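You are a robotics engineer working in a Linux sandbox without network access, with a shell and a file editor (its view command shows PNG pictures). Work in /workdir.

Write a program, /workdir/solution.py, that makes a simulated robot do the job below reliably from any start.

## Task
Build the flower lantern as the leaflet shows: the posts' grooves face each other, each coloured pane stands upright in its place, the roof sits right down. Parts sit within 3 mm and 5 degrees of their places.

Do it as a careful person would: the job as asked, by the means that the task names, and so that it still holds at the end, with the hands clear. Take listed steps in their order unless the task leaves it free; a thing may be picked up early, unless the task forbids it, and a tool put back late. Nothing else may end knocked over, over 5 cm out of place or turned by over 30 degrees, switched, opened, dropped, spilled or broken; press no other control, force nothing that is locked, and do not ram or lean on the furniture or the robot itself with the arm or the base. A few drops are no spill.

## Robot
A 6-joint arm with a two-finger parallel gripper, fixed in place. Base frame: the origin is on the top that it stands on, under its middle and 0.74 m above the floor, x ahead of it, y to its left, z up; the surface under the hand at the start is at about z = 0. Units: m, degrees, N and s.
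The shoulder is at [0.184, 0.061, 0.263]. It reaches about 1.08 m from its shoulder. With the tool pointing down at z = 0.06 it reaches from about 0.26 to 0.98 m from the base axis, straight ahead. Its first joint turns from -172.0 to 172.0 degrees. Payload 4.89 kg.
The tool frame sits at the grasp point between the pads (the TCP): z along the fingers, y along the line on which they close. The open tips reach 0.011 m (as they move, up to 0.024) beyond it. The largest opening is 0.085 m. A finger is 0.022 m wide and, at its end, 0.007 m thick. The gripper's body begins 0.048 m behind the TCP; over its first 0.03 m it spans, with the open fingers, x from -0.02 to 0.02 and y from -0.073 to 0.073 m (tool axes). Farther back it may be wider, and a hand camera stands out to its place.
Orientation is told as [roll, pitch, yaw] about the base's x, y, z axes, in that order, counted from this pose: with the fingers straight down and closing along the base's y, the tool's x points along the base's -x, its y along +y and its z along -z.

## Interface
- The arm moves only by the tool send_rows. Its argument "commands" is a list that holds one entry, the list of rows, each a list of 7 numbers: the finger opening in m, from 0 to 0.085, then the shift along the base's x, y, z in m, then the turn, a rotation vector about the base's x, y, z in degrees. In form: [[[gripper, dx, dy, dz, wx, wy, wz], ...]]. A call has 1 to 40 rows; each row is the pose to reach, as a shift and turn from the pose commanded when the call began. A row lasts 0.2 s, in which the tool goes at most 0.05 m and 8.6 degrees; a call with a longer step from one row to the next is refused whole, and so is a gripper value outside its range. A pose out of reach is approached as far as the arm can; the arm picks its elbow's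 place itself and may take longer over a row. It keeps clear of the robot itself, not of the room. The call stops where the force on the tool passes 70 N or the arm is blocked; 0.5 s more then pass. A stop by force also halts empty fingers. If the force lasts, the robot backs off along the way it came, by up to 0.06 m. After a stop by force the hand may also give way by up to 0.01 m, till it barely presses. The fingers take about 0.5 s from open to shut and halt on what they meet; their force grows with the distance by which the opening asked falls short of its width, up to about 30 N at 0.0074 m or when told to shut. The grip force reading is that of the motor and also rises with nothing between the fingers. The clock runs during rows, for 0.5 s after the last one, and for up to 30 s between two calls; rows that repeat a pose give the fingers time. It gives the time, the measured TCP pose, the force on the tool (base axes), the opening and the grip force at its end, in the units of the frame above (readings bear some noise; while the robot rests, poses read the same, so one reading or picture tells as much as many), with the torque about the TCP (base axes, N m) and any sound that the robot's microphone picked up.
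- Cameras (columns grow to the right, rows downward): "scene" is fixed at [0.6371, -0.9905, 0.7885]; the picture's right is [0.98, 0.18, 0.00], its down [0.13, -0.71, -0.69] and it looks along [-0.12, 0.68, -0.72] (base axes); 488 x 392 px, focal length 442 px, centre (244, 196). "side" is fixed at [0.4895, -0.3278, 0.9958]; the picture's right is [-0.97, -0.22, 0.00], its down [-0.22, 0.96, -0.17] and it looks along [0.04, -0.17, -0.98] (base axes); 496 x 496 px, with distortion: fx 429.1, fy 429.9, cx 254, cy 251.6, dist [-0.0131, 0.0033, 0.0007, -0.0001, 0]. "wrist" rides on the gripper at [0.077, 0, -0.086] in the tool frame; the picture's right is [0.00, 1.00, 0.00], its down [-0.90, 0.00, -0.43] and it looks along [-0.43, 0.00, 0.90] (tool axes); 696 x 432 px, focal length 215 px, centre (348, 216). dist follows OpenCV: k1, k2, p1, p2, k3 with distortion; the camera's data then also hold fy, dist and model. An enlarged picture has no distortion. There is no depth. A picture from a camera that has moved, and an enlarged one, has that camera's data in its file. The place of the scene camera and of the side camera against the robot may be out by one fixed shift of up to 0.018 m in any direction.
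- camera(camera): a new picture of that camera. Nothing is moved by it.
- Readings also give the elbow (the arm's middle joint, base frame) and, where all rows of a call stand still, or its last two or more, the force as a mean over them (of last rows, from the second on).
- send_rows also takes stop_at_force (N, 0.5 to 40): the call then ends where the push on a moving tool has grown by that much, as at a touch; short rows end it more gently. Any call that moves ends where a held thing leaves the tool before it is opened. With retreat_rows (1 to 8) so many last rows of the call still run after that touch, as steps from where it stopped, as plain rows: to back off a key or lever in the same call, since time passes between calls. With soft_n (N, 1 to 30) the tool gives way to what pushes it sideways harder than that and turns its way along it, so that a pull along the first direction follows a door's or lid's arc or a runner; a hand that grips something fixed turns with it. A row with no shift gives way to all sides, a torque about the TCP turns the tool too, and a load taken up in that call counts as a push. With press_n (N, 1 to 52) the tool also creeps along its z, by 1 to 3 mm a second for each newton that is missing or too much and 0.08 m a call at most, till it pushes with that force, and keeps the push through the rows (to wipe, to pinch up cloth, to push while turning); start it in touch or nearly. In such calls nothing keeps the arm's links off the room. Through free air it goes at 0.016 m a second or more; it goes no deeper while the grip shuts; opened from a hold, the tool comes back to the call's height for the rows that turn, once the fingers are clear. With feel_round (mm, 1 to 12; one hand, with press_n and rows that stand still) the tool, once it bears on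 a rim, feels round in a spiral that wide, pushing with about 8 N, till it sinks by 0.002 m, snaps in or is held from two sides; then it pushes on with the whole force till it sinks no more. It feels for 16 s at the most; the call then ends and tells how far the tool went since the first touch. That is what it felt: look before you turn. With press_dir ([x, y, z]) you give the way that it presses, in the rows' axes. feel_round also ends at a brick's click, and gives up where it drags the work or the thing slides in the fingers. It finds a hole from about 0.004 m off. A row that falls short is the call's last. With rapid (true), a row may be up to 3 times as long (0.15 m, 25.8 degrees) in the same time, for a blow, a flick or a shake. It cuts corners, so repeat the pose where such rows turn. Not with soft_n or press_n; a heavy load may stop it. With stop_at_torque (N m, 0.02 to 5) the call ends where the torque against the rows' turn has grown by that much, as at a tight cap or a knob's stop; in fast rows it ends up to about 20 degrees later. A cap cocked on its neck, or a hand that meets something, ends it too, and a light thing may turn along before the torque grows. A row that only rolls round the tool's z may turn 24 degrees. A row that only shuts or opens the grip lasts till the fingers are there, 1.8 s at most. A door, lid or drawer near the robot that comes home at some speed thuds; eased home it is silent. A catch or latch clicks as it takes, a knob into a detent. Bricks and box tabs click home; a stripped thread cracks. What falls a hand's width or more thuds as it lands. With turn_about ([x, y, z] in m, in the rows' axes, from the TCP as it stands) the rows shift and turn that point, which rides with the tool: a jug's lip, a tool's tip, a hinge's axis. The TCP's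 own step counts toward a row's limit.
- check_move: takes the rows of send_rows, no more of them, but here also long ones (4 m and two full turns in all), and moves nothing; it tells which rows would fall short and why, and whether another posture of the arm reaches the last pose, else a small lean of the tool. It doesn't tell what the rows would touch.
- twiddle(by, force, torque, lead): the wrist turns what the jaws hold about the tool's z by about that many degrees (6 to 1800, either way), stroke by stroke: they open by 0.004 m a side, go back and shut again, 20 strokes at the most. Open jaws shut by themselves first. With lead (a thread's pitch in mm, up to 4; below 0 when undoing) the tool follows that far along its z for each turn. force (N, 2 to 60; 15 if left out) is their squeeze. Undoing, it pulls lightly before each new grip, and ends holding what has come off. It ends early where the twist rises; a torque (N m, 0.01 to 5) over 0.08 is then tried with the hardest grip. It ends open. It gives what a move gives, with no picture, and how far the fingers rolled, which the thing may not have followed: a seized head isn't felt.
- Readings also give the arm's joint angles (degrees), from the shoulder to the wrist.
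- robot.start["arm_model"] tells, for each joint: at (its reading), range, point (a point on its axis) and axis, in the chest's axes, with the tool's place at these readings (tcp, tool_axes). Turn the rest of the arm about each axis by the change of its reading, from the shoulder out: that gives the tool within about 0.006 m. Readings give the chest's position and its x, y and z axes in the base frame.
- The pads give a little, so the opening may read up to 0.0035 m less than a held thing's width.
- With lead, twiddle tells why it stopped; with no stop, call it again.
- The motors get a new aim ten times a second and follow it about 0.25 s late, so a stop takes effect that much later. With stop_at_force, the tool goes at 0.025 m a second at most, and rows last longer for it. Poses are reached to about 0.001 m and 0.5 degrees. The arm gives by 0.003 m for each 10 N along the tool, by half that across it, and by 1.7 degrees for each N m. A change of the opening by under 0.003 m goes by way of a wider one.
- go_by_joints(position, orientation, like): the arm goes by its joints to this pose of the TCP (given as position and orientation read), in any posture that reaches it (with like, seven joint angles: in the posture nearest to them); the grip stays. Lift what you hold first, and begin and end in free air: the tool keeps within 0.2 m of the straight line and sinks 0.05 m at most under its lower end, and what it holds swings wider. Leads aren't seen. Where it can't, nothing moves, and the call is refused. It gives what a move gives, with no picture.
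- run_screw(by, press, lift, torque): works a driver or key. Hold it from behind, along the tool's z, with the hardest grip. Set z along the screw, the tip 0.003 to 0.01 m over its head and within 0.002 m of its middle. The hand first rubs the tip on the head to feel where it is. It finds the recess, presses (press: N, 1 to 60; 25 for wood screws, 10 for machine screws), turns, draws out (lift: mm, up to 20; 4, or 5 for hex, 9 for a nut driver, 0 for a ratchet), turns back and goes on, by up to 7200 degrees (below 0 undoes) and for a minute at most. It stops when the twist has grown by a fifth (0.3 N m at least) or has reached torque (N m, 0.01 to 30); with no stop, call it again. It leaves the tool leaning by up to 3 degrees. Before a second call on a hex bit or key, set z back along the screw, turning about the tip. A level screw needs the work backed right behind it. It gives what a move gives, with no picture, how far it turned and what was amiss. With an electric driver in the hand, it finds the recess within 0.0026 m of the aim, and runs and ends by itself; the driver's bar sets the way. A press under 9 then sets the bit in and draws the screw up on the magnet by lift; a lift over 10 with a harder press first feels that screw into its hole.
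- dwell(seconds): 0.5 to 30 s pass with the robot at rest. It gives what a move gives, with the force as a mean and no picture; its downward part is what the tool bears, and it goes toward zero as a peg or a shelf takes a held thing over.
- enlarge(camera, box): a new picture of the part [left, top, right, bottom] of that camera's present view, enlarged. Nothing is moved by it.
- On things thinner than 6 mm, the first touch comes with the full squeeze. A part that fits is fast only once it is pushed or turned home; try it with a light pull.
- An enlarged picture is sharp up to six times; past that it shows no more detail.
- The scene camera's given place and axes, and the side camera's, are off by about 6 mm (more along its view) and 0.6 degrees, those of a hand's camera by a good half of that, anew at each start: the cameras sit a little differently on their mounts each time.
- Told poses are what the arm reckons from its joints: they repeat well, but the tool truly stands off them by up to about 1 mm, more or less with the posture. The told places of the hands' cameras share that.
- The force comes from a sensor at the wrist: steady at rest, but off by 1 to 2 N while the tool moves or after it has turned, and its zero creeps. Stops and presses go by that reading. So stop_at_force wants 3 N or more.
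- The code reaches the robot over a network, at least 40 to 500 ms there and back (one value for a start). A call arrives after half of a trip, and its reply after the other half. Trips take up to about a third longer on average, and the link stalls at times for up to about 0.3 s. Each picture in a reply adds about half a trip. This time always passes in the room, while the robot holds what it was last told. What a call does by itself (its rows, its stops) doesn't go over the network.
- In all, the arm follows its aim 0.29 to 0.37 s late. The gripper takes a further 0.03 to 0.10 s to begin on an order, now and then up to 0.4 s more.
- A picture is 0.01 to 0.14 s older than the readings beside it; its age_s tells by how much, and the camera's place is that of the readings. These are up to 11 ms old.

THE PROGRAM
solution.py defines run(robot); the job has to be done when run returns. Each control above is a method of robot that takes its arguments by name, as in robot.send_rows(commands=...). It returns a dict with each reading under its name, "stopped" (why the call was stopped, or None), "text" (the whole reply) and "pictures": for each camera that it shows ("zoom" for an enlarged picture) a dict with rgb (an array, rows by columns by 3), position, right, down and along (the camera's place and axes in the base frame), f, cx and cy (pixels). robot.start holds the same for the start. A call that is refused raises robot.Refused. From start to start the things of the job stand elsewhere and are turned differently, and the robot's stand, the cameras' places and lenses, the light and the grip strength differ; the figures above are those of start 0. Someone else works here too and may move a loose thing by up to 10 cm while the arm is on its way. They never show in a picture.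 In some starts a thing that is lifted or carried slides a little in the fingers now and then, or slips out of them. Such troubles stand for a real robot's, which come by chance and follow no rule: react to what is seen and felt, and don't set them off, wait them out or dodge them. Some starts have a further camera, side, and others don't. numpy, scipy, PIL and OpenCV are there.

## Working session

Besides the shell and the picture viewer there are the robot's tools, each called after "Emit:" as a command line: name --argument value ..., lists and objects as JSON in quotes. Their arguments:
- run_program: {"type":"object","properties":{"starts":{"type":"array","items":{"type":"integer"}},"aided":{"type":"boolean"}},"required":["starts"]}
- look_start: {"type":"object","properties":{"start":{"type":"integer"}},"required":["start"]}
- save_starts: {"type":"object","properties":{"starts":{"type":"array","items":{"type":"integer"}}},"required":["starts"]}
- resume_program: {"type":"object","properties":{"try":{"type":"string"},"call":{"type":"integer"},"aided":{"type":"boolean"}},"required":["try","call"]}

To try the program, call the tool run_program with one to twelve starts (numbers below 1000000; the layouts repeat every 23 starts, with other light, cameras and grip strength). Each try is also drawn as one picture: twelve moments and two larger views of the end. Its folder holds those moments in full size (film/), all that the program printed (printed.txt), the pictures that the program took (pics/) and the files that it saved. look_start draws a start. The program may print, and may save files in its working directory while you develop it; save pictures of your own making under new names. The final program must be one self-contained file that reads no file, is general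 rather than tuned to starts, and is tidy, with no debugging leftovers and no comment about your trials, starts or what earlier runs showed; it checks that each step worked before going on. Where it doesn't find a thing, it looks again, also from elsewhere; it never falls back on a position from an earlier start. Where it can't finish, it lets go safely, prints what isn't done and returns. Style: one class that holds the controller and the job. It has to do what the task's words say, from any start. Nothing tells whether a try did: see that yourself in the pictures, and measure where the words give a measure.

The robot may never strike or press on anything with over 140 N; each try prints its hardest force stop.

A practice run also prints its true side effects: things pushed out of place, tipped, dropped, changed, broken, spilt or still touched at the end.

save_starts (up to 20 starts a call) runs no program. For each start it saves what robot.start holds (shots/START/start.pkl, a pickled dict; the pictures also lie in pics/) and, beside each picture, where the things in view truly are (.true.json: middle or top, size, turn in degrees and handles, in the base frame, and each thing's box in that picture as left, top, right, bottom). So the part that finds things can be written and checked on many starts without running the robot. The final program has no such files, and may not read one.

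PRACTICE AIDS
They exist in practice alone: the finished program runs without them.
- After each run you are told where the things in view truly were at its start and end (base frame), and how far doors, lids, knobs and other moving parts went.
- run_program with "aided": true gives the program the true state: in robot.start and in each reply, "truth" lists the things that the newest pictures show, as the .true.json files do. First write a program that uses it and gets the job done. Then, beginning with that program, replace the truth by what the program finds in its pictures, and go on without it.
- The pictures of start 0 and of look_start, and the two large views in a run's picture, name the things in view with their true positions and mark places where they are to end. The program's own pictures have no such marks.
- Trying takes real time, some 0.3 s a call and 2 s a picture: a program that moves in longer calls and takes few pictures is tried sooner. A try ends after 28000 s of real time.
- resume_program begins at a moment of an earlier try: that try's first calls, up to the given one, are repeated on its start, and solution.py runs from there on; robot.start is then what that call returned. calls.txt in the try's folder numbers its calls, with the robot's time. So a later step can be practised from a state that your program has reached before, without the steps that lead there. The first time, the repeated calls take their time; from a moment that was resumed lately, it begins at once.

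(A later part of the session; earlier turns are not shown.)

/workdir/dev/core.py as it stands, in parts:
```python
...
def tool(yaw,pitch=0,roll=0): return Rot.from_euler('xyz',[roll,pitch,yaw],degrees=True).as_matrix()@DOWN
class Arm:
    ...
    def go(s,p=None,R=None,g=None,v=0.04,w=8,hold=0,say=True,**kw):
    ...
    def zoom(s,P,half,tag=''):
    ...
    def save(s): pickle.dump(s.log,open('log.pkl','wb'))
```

View /tmp/a.png

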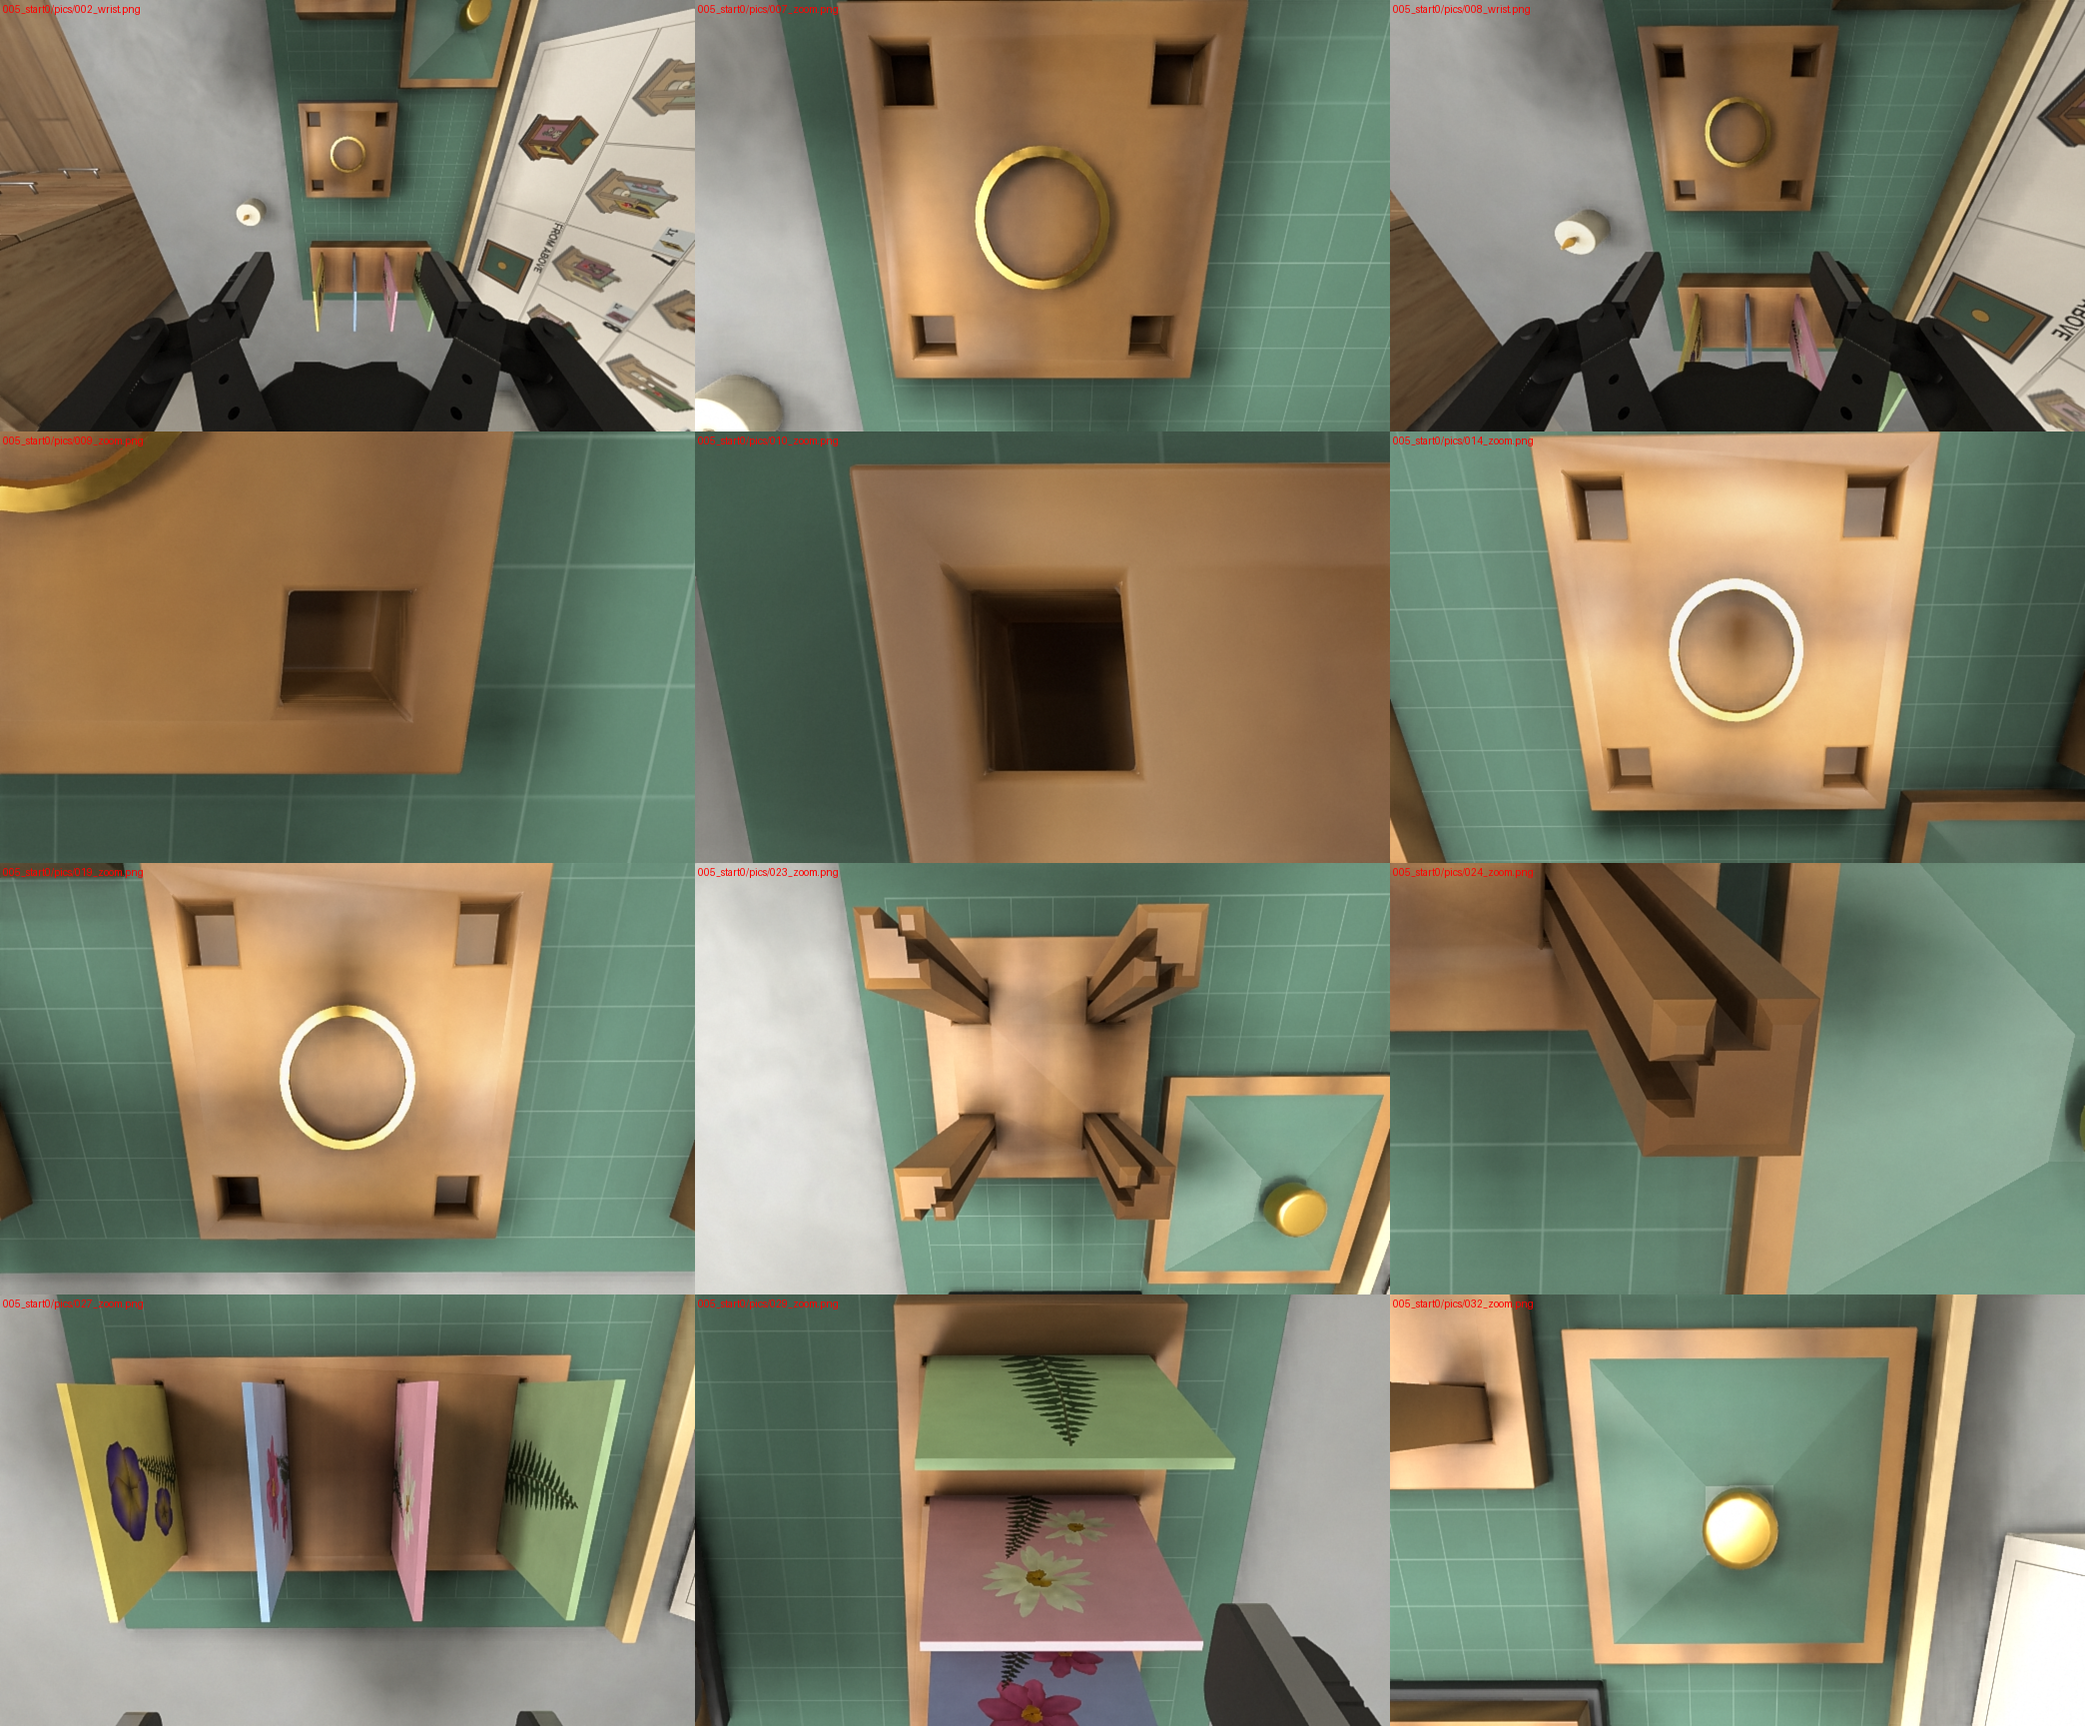

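```bash
cd /workdir; cat > dev/meas.py <<'E'
import numpy as np, pickle, cv2
from scipy.spatial.transform import Rotation as Rot
from scipy.optimize import least_squares
np.set_printoptions(precision=4,suppress=True,linewidth=200)
def rz(a): return Rot.from_euler('z',a,degrees=True).as_matrix()
def cam(p,m):
    A=np.array([p['right'],p['down'],p['along']]); U,_,V=np.linalg.svd(A); A=U@V
    return p['position']+A.T@m[:3], Rot.from_rotvec(m[3:6]).as_matrix()@A
def proj(p,m,P):
    C,A=cam(p,m); q=(P-C)@A.T
    return q[...,:2]/q[...,2:]*p['f']+[p['cx']-.5,p['cy']-.5]
def seg(a,b,n):
    a,b=np.array(a,float),np.array(b,float); t=(np.arange(n)+.5)/n
    return np.c_[a+t[:,None]*(b-a),np.tile((b-a)/np.linalg.norm(b-a),(n,1))]
def circ(r,z,n):
    t=np.arange(n)*2*np.pi/n
    return np.c_[r*np.cos(t),r*np.sin(t),z+0*t,-np.sin(t),np.cos(t),0*t]
def rect(hx,hy,z,n,c=(0,0)):
    k=[(c[0]+sx*hx,c[1]+sy*hy,z) for sx,sy in((1,1),(-1,1),(-1,-1),(1,-1))]
    return np.vstack([seg(k[i],k[(i+1)%4],n) for i in range(4)])
def search(p,m,E,L):
    uv=proj(p,m,E[:,:3]); t=proj(p,m,E[:,:3]+1e-4*E[:,3:])-uv; t/=np.linalg.norm(t,axis=1)[:,None]; n=t[:,::-1]*[1,-1]
    im=cv2.GaussianBlur(p['rgb'].astype(np.float32),(0,0),.7)
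    s=np.arange(-L-1,L+1.01,.5)
    G=uv[:,None,None]+s[None,:,None,None]*n[:,None,None]+np.arange(-2,3)[None,None,:,None]*t[:,None,None]
    G=G.astype(np.float32).reshape(len(E),-1,2)
    v=cv2.remap(im,G[...,0],G[...,1],cv2.INTER_LINEAR,borderMode=cv2.BORDER_REPLICATE).reshape(len(E),len(s),5,3).mean(2)
    d=np.linalg.norm(v[:,2:]-v[:,:-2],axis=2); s=s[1:-1]
    k=d[:,1:-1].argmax(1)+1; i=np.arange(len(E)); a,b,c=d[i,k-1],d[i,k],d[i,k+1]
    off=s[k]+.5*np.clip(.5*(a-c)/np.minimum(a-2*b+c,-1e-6),-1,1)
    h,w=im.shape[:2]
    ok=(b>5)&(uv[:,0]>3)&(uv[:,1]>3)&(uv[:,0]<w-4)&(uv[:,1]<h-4)
    return uv+off[:,None]*n,n,ok
def ortho(p,m,O,R,hx,hy,res):
    xs=np.arange(-hx,hx+1e-9,res);ys=np.arange(hy,-hy-1e-9,-res);X,Y=np.meshgrid(xs,ys)
    P=O+X[...,None]*R[:,0]+Y[...,None]*R[:,1]; uv=proj(p,m,P).astype(np.float32)
    return cv2.remap(p['rgb'],uv[...,0],uv[...,1],cv2.INTER_CUBIC)
def grid(im,hx,hy,res,step):
    im=im.copy()
    for x in np.arange(-int(hx/step),int(hx/step)+1)*step:
        for y in np.arange(-int(hy/step),int(hy/step)+1)*step:
            big=round(x/step)%5==0 and round(y/step)%5==0
            cv2.circle(im,(int(round((x+hx)/res)),int(round((hy-y)/res))),2 if big else 1,(255,0,0) if big else (0,255,255),-1)
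    return im
E
cat > /tmp/c.py <<'E'
import sys; sys.path.insert(0,'/workdir/dev')
from meas import *
log=pickle.load(open('runs/005_start0/log.pkl','rb'))
print([(i,l[0]) for i,l in enumerate(log)])
for l in log[:3]:
    p=l[4];print(l[2].T@(p['position']-l[1]),np.array([p['right'],p['down'],p['along']])@l[2],p['f'],p['cx'],p['cy'])
V=[l[4] for l in log if l[0] in('over','base','basefull','sock')]
def model(x):
    E=np.vstack([rect(x[10],x[10],x[9],30),circ(x[11],.048,60),circ(x[12],.048,60)])
    R=rz(x[8]); return np.c_[E[:,:3]@R.T+[x[6],x[7],0],E[:,3:]@R.T]
x=np.r_[np.zeros(6),.5614,-.4287,-45,.043,.061,.0205,.0235]
for L in(14,10,6,4,3,2,2):
    S=[search(p,x[:6],model(x),max(2,L*p['f']/440)) for p in V]
    if L>5:
        for s in S: s[2][120:]=False
    def res(x):
        E=model(x)
        return np.concatenate([((proj(p,x[:6],E[:,:3])-q)*n).sum(1)[ok] for p,(q,n,ok) in zip(V,S)]+[x[:3]/.004,x[3:6]/.006,(x[9:]-[.043,.061,.0205,.0235])/.002])
    r=least_squares(res,x,loss='cauchy',f_scale=max(.3,L/4),x_scale='jac'); x=r.x
    print(L,x[:3]*1e3,np.degrees(x[3:6]),x[6:],np.median(abs(r.fun)))
np.save('/tmp/x0.npy',x)
m=x[:6];R=rz(x[8]);O=np.r_[x[6:8],0]
ims=[]
for i,c,z in((3,(.043,.043),x[9]),(4,(-.043,-.043),x[9]),(8,(-.175,.03),.147),(8,(-.175,.03),.144)):
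    ims.append(grid(ortho(log[i][4],m,O+R@[*c,z],R,.02,.02,.00005),.02,.02,.00005,.001))
cv2.imwrite('/tmp/a.png',np.vstack([np.hstack(ims[:2]),np.hstack(ims[2:])])[...,::-1])
E
python3 /tmp/c.py
```

```text
[(0, 'over'), (1, 'base'), (2, 'basefull'), (3, 'sock'), (4, 'sock'), (5, 'base'), (6, 'base'), (7, 'posts'), (8, 'post'), (9, 'panes'), (10, 'panesback'), (11, 'roof'), (12, 'fing'), (13, 'fingz'), (14, 'fing'), (15, 'fingz'), (16, 'fing'), (17, 'fingz'), (18, 'fing'), (19, 'fingz'), (20, 'fing'), (21, 'fingz')]
[ 0.0765  0.0003 -0.0862] [[-0.0003  1.     -0.0008]
 [-0.902  -0.0008 -0.4315]
 [-0.4316  0.0006  0.9021]] 215.2 348.0 216.0
[ 0.0767  0.0006 -0.0863] [[-0.001   1.      0.0003]
 [-0.9029 -0.0007 -0.4298]
 [-0.4297 -0.0007  0.9029]] 439.2 347.0 388.5
[ 0.0767  0.0006 -0.0863] [[-0.001   1.      0.0003]
 [-0.9029 -0.0007 -0.4297]
 [-0.4297 -0.0007  0.9029]] 215.2 348.0 216.0
14 [ 1.3594 -0.0256 -1.5589] [-0.1334  0.2596  0.0514] [  0.5622  -0.4284 -44.7844   0.0425   0.0607   0.0205   0.0235] 0.1420447961712752
10 [ 1.2425  0.4668 -1.6586] [-0.2573  0.2639 -0.0565] [  0.5622  -0.4284 -44.9054   0.0423   0.0609   0.0205   0.0235] 0.15031301163345595
6 [ 1.2802  0.554  -1.7482] [-0.2717  0.2742 -0.0527] [  0.5622  -0.4284 -44.9056   0.0423   0.0609   0.0205   0.0235] 0.1503781829450069
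4 [ 1.2486  0.2537 -1.1149] [-0.2747  0.3103 -0.1432] [  0.5622  -0.4284 -45.0044   0.0416   0.0609   0.0198   0.0229] 0.17372470405792378
3 [ 1.2521  0.2041 -1.0224] [-0.2702  0.3092 -0.136 ] [  0.5622  -0.4284 -44.9971   0.0416   0.0609   0.0198   0.0229] 0.17472781677941618
2 [ 1.2552  0.2123 -1.0129] [-0.2743  0.3119 -0.1387] [  0.5622  -0.4284 -45.0001   0.0416   0.0609   0.0198   0.0229] 0.16920356339447593
2 [ 1.2513  0.222  -1.0116] [-0.2777  0.3118 -0.1424] [  0.5622  -0.4284 -45.0038   0.0416   0.0609   0.0198   0.0229] 0.16900847954709441
```

View /tmp/a.png

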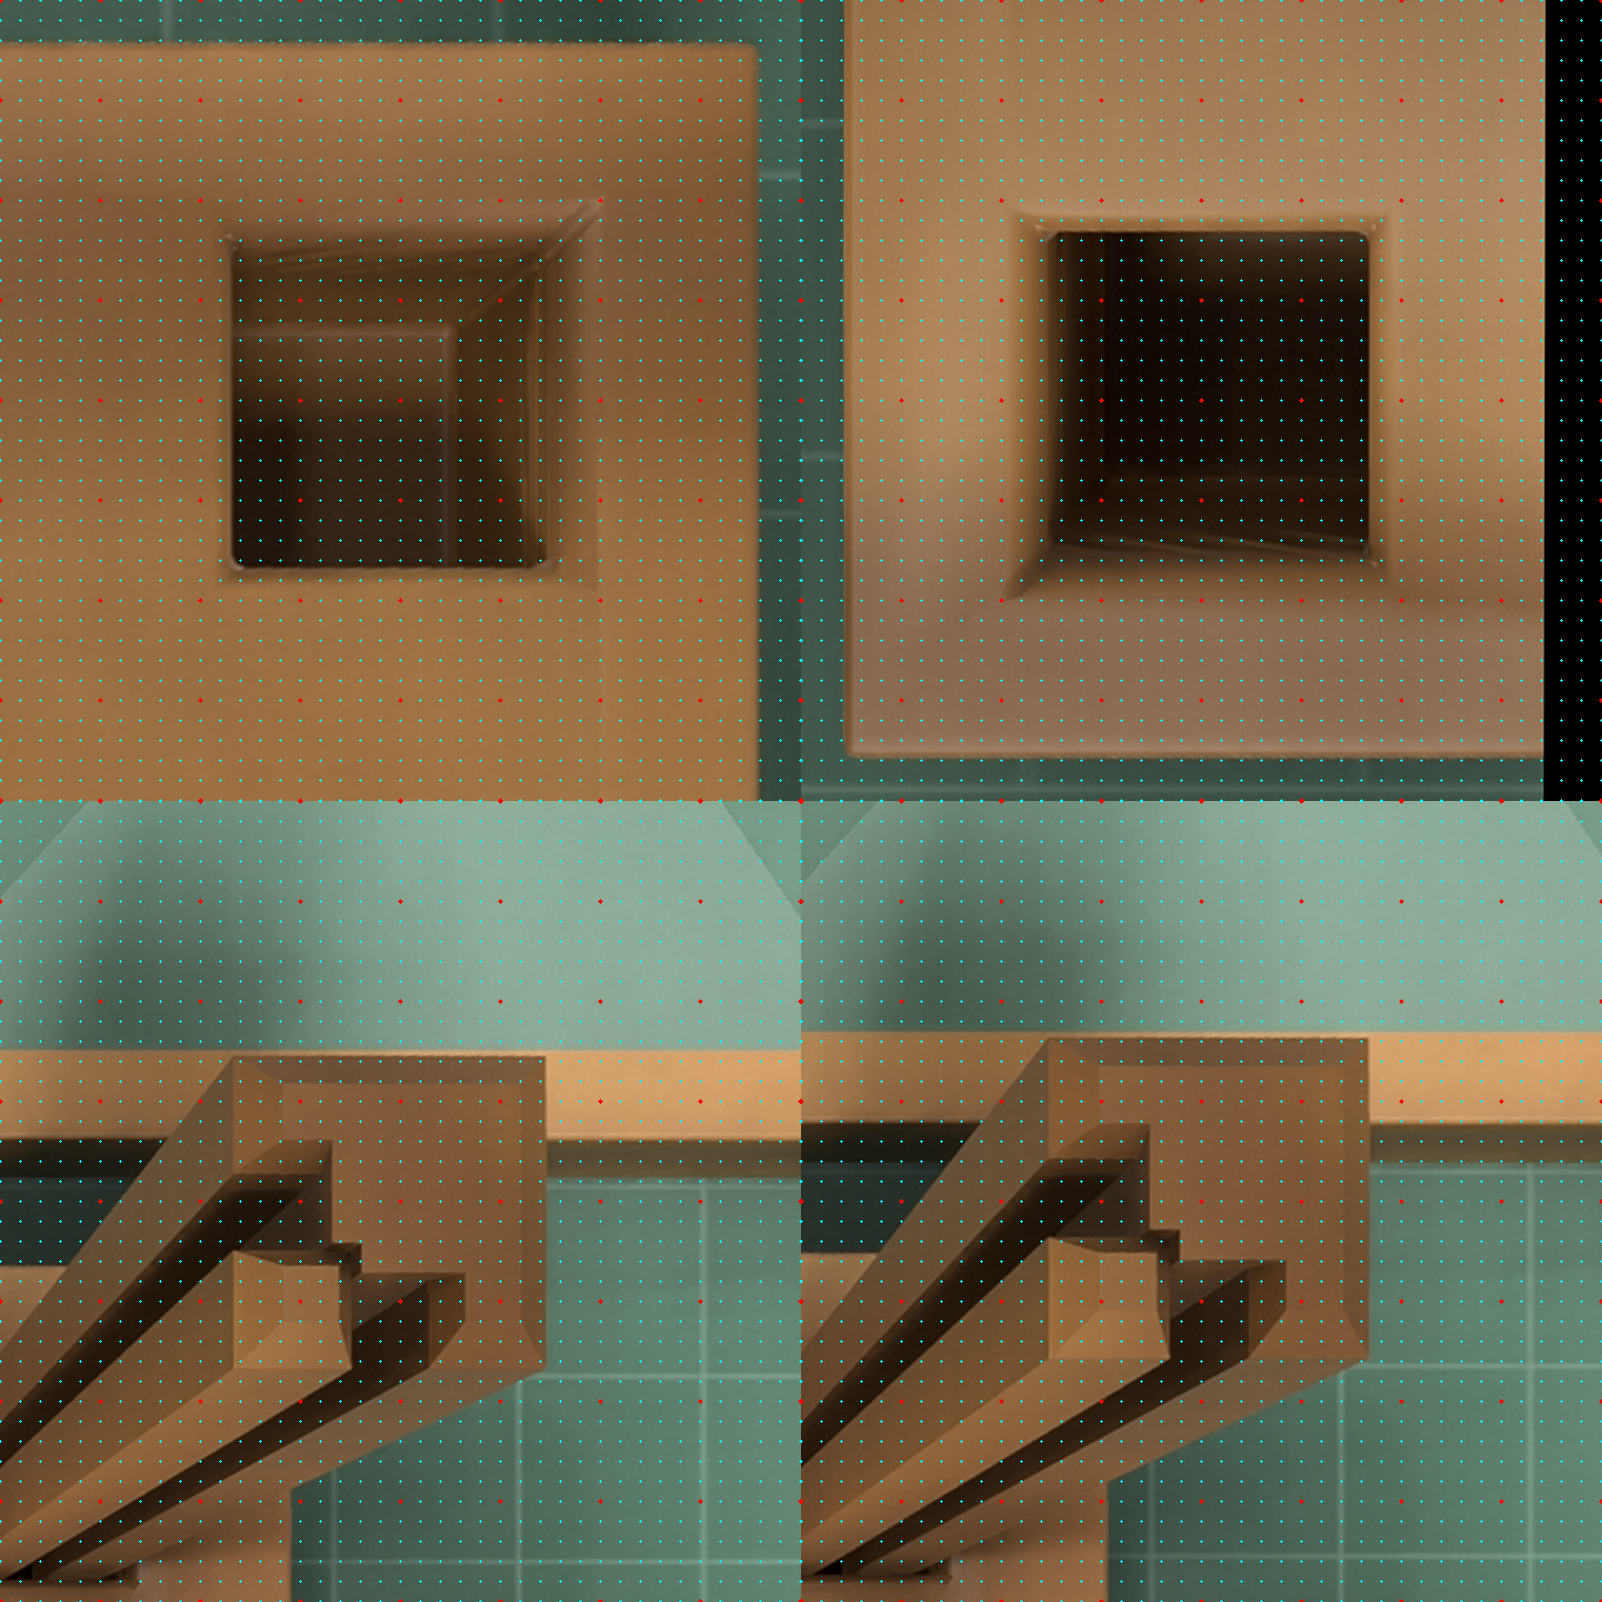

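```bash
cd /workdir; cat dev/core.py - > solution.py <<'E'
def run(robot):
    a=Arm(robot)
    O=np.array([0.5622,-0.4284,0]); B=lambda x,y,z:O+rz(-45)@[x,y,z]
    Z=np.array([0,0,1.])
    def exact(p,R):
        a.go(p,R,hold=2)
        e=p-a.p; eR=R@a.R.T
        a.go(a.cp+e,eR@a.cR,hold=2); a.cp=np.array(p);a.cR=R
        print('  exact',((a.p-p)*1e3).round(1),Rot.from_matrix(a.R@R.T).as_rotvec(degrees=True).round(2))
    def truth(n):
        print([ (t['centre'],t['yaw'],t['tilt'],t['foot_top_z']) for t in last['truth'] if n in t['name']])
    R=tool(-45)
    c=np.array([.5175,-.609,0])
    a.go(c+Z*.25,R,g=.06)
    a.go(c+Z*.07-R@[.06,0,0],R,hold=2); a.zoom(c+Z*.03,.025,'candle')
    a.go(c+Z*.07,R,hold=2); a.zoom(c+Z*.03,.025,'candle')
    a.go(c+Z*.033,R,hold=2); a.zoom(c+Z*.03,.03,'candle')
    a.go(g=.02); a.go(c+Z*.12,hold=2); a.zoom(a.p,.03,'candleheld')
    exact(B(0,0,.09),R); a.zoom(B(0,0,.06),.04,'candleover')
    a.go(B(0,0,.07),v=.004,stop_at_force=5)
    a.go(g=.055); a.go(B(0,0,.2),hold=2); last=a.zoom(B(0,0,.05),.07,'candlein'); truth('candle')
    for (px,py),(sx,sy) in(((-.175,.03),(1,1)),((-.235,-.035),(1,-1)),((-.235,.03),(-1,1)),((-.175,-.035),(-1,-1))):
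        print('POST')
        a.go(B(px,py,.21),R,g=.04)
        exact(B(px,py,.18),R); a.zoom(B(px,py,.10),.05,'postabove')
        a.go(B(px,py,.132),v=.02,hold=1); a.go(g=0,hold=1); a.zoom(B(px,py,.10),.05,'postgrip')
        a.go(B(px,py,.17),v=.01); a.go(B(px,py,.29),hold=1); a.zoom(a.p-Z*.032,.05,'postheld')
        a.go(B(sx*.043,sy*.043,.29))
        exact(B(sx*.043,sy*.043,.167),R); a.zoom(B(sx*.043,sy*.043,.045),.01,'postover')
        a.go(B(sx*.043,sy*.043,.13),v=.004,stop_at_force=8)
        a.go(g=.04,hold=1); a.go(B(sx*.043,sy*.043,.21),hold=2); last=a.zoom(B(sx*.043,sy*.043,.11),.06,'postin'); truth('post')
    for yaw in(-45,45):
        a.go(B(0,0,.19)-tool(yaw)@[.07,0,0],tool(yaw),hold=2); a.zoom(B(0,0,.15),.06,'posts4')
    for py,(sx,sy),yaw in((.12,(0,1),-45),(.01,(-1,0),45),(-.045,(1,0),45),(.065,(0,-1),-45)):
        print('PANE')
        a.go(B(.205,py,.21),R,g=.03)
        exact(B(.205,py,.155),R); a.zoom(B(.205,py,.1),.06,'paneabove')
        a.go(B(.205,py,.11),v=.02,hold=1); a.go(g=0,hold=1); a.zoom(a.p-Z*.02,.06,'panegrip')
        a.go(B(.205,py,.15),v=.01); a.go(B(.205,py,.27),hold=1); a.zoom(a.p-Z*.02,.06,'paneheld')
        R2=tool(yaw)
        a.go(B(sx*.043,sy*.043,.27),R2)
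        exact(B(sx*.043,sy*.043,.26),R2); a.zoom(B(sx*.043,sy*.043,.155),.05,'paneover')
        if py>.1:
            r=robot.enlarge(camera='scene',box=[220,130,302,196]); a.log.append(('scene',a.p,a.R,a.w,r['pictures']['zoom']))
        a.go(B(sx*.043,sy*.043,.135),v=.005,stop_at_force=8)
        a.go(g=.025,hold=1); a.go(B(sx*.043,sy*.043,max(.21,a.p[2]+.05)),hold=2); last=a.zoom(B(sx*.043,sy*.043,.15),.06,'panein'); truth('pane'); truth('post')
    a.go(B(0,0,.19)-R@[.07,0,0],R,hold=2); a.zoom(B(0,0,.15),.06,'panes4')
    a.go(B(-.14,.127,.22),tool(-135),g=.05); R=tool(-135)
    exact(B(-.14,.127,.12),R); a.zoom(B(-.14,.127,.03),.08,'roofabove')
    a.go(B(-.14,.127,.069),v=.02,hold=1); a.zoom(a.p,.025,'knob'); a.go(g=0,hold=1)
    a.go(B(-.14,.127,.25),hold=2); a.zoom(a.p-Z*.04,.08,'roofheld'); a.cam('roofheldfull')
    exact(B(0,0,.23),R)
    r=robot.enlarge(camera='scene',box=[200,110,322,216]); a.log.append(('scene',a.p,a.R,a.w,r['pictures']['zoom']))
    a.go(B(0,0,.19),v=.004,stop_at_force=10)
    a.go(g=.05,hold=1); a.go(B(0,0,.27),hold=2); last=a.zoom(B(0,0,.16),.08,'roofon'); truth('')
    a.save()
E
```

```text
(no output)
```

Emit:
run_program --starts '[0]' --aided true

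```text
start 0: the program ran to its end; ended at 244 s after 185 calls; force stops 0; side effects: none; picture: runs/006_start0/film.png
truly, at the start (base frame, m): lantern post middle [0.371, -0.287, 0.08], turned 45.0 degrees; lantern post middle [0.413, -0.33, 0.08], turned -45.0 degrees; lantern post middle [0.416, -0.241, 0.08], turned -135.0 degrees; lantern post middle [0.459, -0.284, 0.08], turned 135.0 degrees; pink flower pane middle [0.752, -0.528, 0.067], turned -45.0 degrees; yellow flower pane middle [0.675, -0.605, 0.067], turned -45.0 degrees; green flower pane middle [0.791, -0.489, 0.067], turned -45.0 degrees; blue flower pane middle [0.713, -0.566, 0.067], turned -45.0 degrees; battery candle middle [0.517, -0.609, 0.024], turned 115.0 degrees; lantern roof middle [0.552, -0.24, 0.038], turned -45.0 degrees; lantern base middle [0.561, -0.429, 0.029], turned -45.0 degrees; lantern work board middle [0.6, -0.39, 0.017], turned -45.0 degrees
truly, at the end (base frame, m): lantern post middle [0.562, -0.489, 0.095], turned 45.0 degrees; lantern post middle [0.501, -0.428, 0.095], turned -45.0 degrees; lantern post middle [0.561, -0.367, 0.095], turned -135.0 degrees; lantern post middle [0.622, -0.428, 0.095], turned 135.0 degrees; pink flower pane middle [0.531, -0.459, 0.098], turned -45.0 degrees; yellow flower pane middle [0.592, -0.458, 0.098], turned 45.0 degrees; green flower pane middle [0.592, -0.398, 0.098], turned -45.0 degrees; blue flower pane middle [0.531, -0.397, 0.098], turned 45.0 degrees; battery candle middle [0.562, -0.429, 0.067], turned 115.0 degrees; lantern roof middle [0.561, -0.429, 0.182], turned -45.0 degrees; lantern base middle [0.562, -0.428, 0.029], turned -45.0 degrees; lantern work board middle [0.6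, -0.39, 0.017], turned -45.0 degrees; lantern leaflet middle [0.856, -0.251, 0.133], turned -45.0 degrees
01] w 0.0248 30.2 None [] t 232.5 2.3 
go [ 0.553  -0.2396  0.25  ] err mm [-0.5  0.5  0. ] [-0.21 -0.07  0.  ] F [-1.9 -2.  -2.2] T [0.28, -0.25, -0.01] w 0.0248 29.5 None [] t 234.6 2.1 
zoom roofheld 1.84 times; it has an f, cx and cy of its own 0.8
cam roofheldfull 0.7
go [ 0.5622 -0.4284  0.23  ] err mm [0.4 0.  0.3] [-0.28 -0.    0.  ] F [-1.5 -1.6 -1.4] T [0.23, -0.21, 0.0] w 0.0248 30.3 None [] t 237.1 1.7 
go [ 0.5618 -0.4284  0.2297] err mm [-0.4 -0.3 -0.1] [ 0. -0.  0.] F [-1.6 -1.9 -2. ] T [0.26, -0.22, -0.01] w 0.0248 29.7 None [] t 238.4 1.0 
  exact [-0.8 -0.3 -0.4] [0.28 0.   0.  ]
go [ 0.5622 -0.4284  0.19  ] err mm [-0.2 -0.6 23.6] [-0.07 -0.21 -0.  ] F [-0.3 -0.5 -2.1] T [0.06, -0.04, 0.01] w 0.0248 29.5 stopped in row 8: the force on the tool changed by as much as was asked; the commanded pose now lies on the row's line, as far along as the tool got [] t 240.7 2.3 
time: 240.7
position: [0.562, -0.429, 0.2136]
orientation: [0.2, 0.1, -135.0]
ft_force: [-0.3, -0.5, -2.1]
ft_torque: [0.06, -0.04, 0.01]
gripper_width: 0.0248
grasp_force: 29.5
joint angles: [-52.3, 28.0, 0.0, 89.9, 118.0, 89.8, 82.7]
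elbow: [0.1869, -0.1531, 0.6381]
joints allow a turn about the tool's z of: [90.0, -250.0]
chest position: [-0.0001, 0.0001, 0.2632]
chest axes: [[1.0, 0.0, 0.0], [0.0, 1.0, 0.0], [0.0, 0.0, 1.0]]
stopped in row 8: the force on the tool changed by as much as was asked; the commanded pose now lies on the row's line, as far along as the tool got
go [ 0.562  -0.429   0.2136] err mm [-0.2  0.9 -0.2] [-0.07 -0.21 -0.  ] F [ 0.4 -0.2  0.1] T [0.03, 0.05, 0.0] w 0.0496 0.0 None [] t 242.1 1.7 
go [ 0.5622 -0.4284  0.27  ] err mm [-0.4  0.5 -0.8] [-0.07 -0.21 -0.  ] F [ 0.2  0.  -0.5] T [0.0, 0.03, 0.0] w 0.0496 0.0 None [] t 243.6 1.2 
zoom roofon 2.62 times; it has an f, cx and cy of its own 1.0
[([0.562, -0.489, 0.095], 45.0, 0, [0.027, 0.162]), ([0.501, -0.428, 0.095], -45.0, 0, [0.027, 0.162]), ([0.561, -0.367, 0.095], -135.0, 0, [0.027, 0.162]), ([0.622, -0.428, 0.095], 135.0, 0, [0.027, 0.162]), ([0.531, -0.459, 0.098], -45.0, 0, [0.043, 0.152]), ([0.592, -0.458, 0.098], 45.0, 0, [0.043, 0.152]), ([0.592, -0.398, 0.098], -45.0, 0, [0.043, 0.152]), ([0.531, -0.397, 0.098], 45.0, 0, [0.043, 0.152]), ([0.562, -0.429, 0.067], 115.0, 0, [0.043, 0.09]), ([0.561, -0.429, 0.182], -45.0, 0, [0.153, 0.211]), ([0.562, -0.428, 0.029], -45.0, 0, [0.009, 0.048]), ([0.6, -0.39, 0.017], -45.0, 0, [0.0, 0.033]), ([0.856, -0.251, 0.133], -45.0, 0, [0.0, 0.265])]
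```

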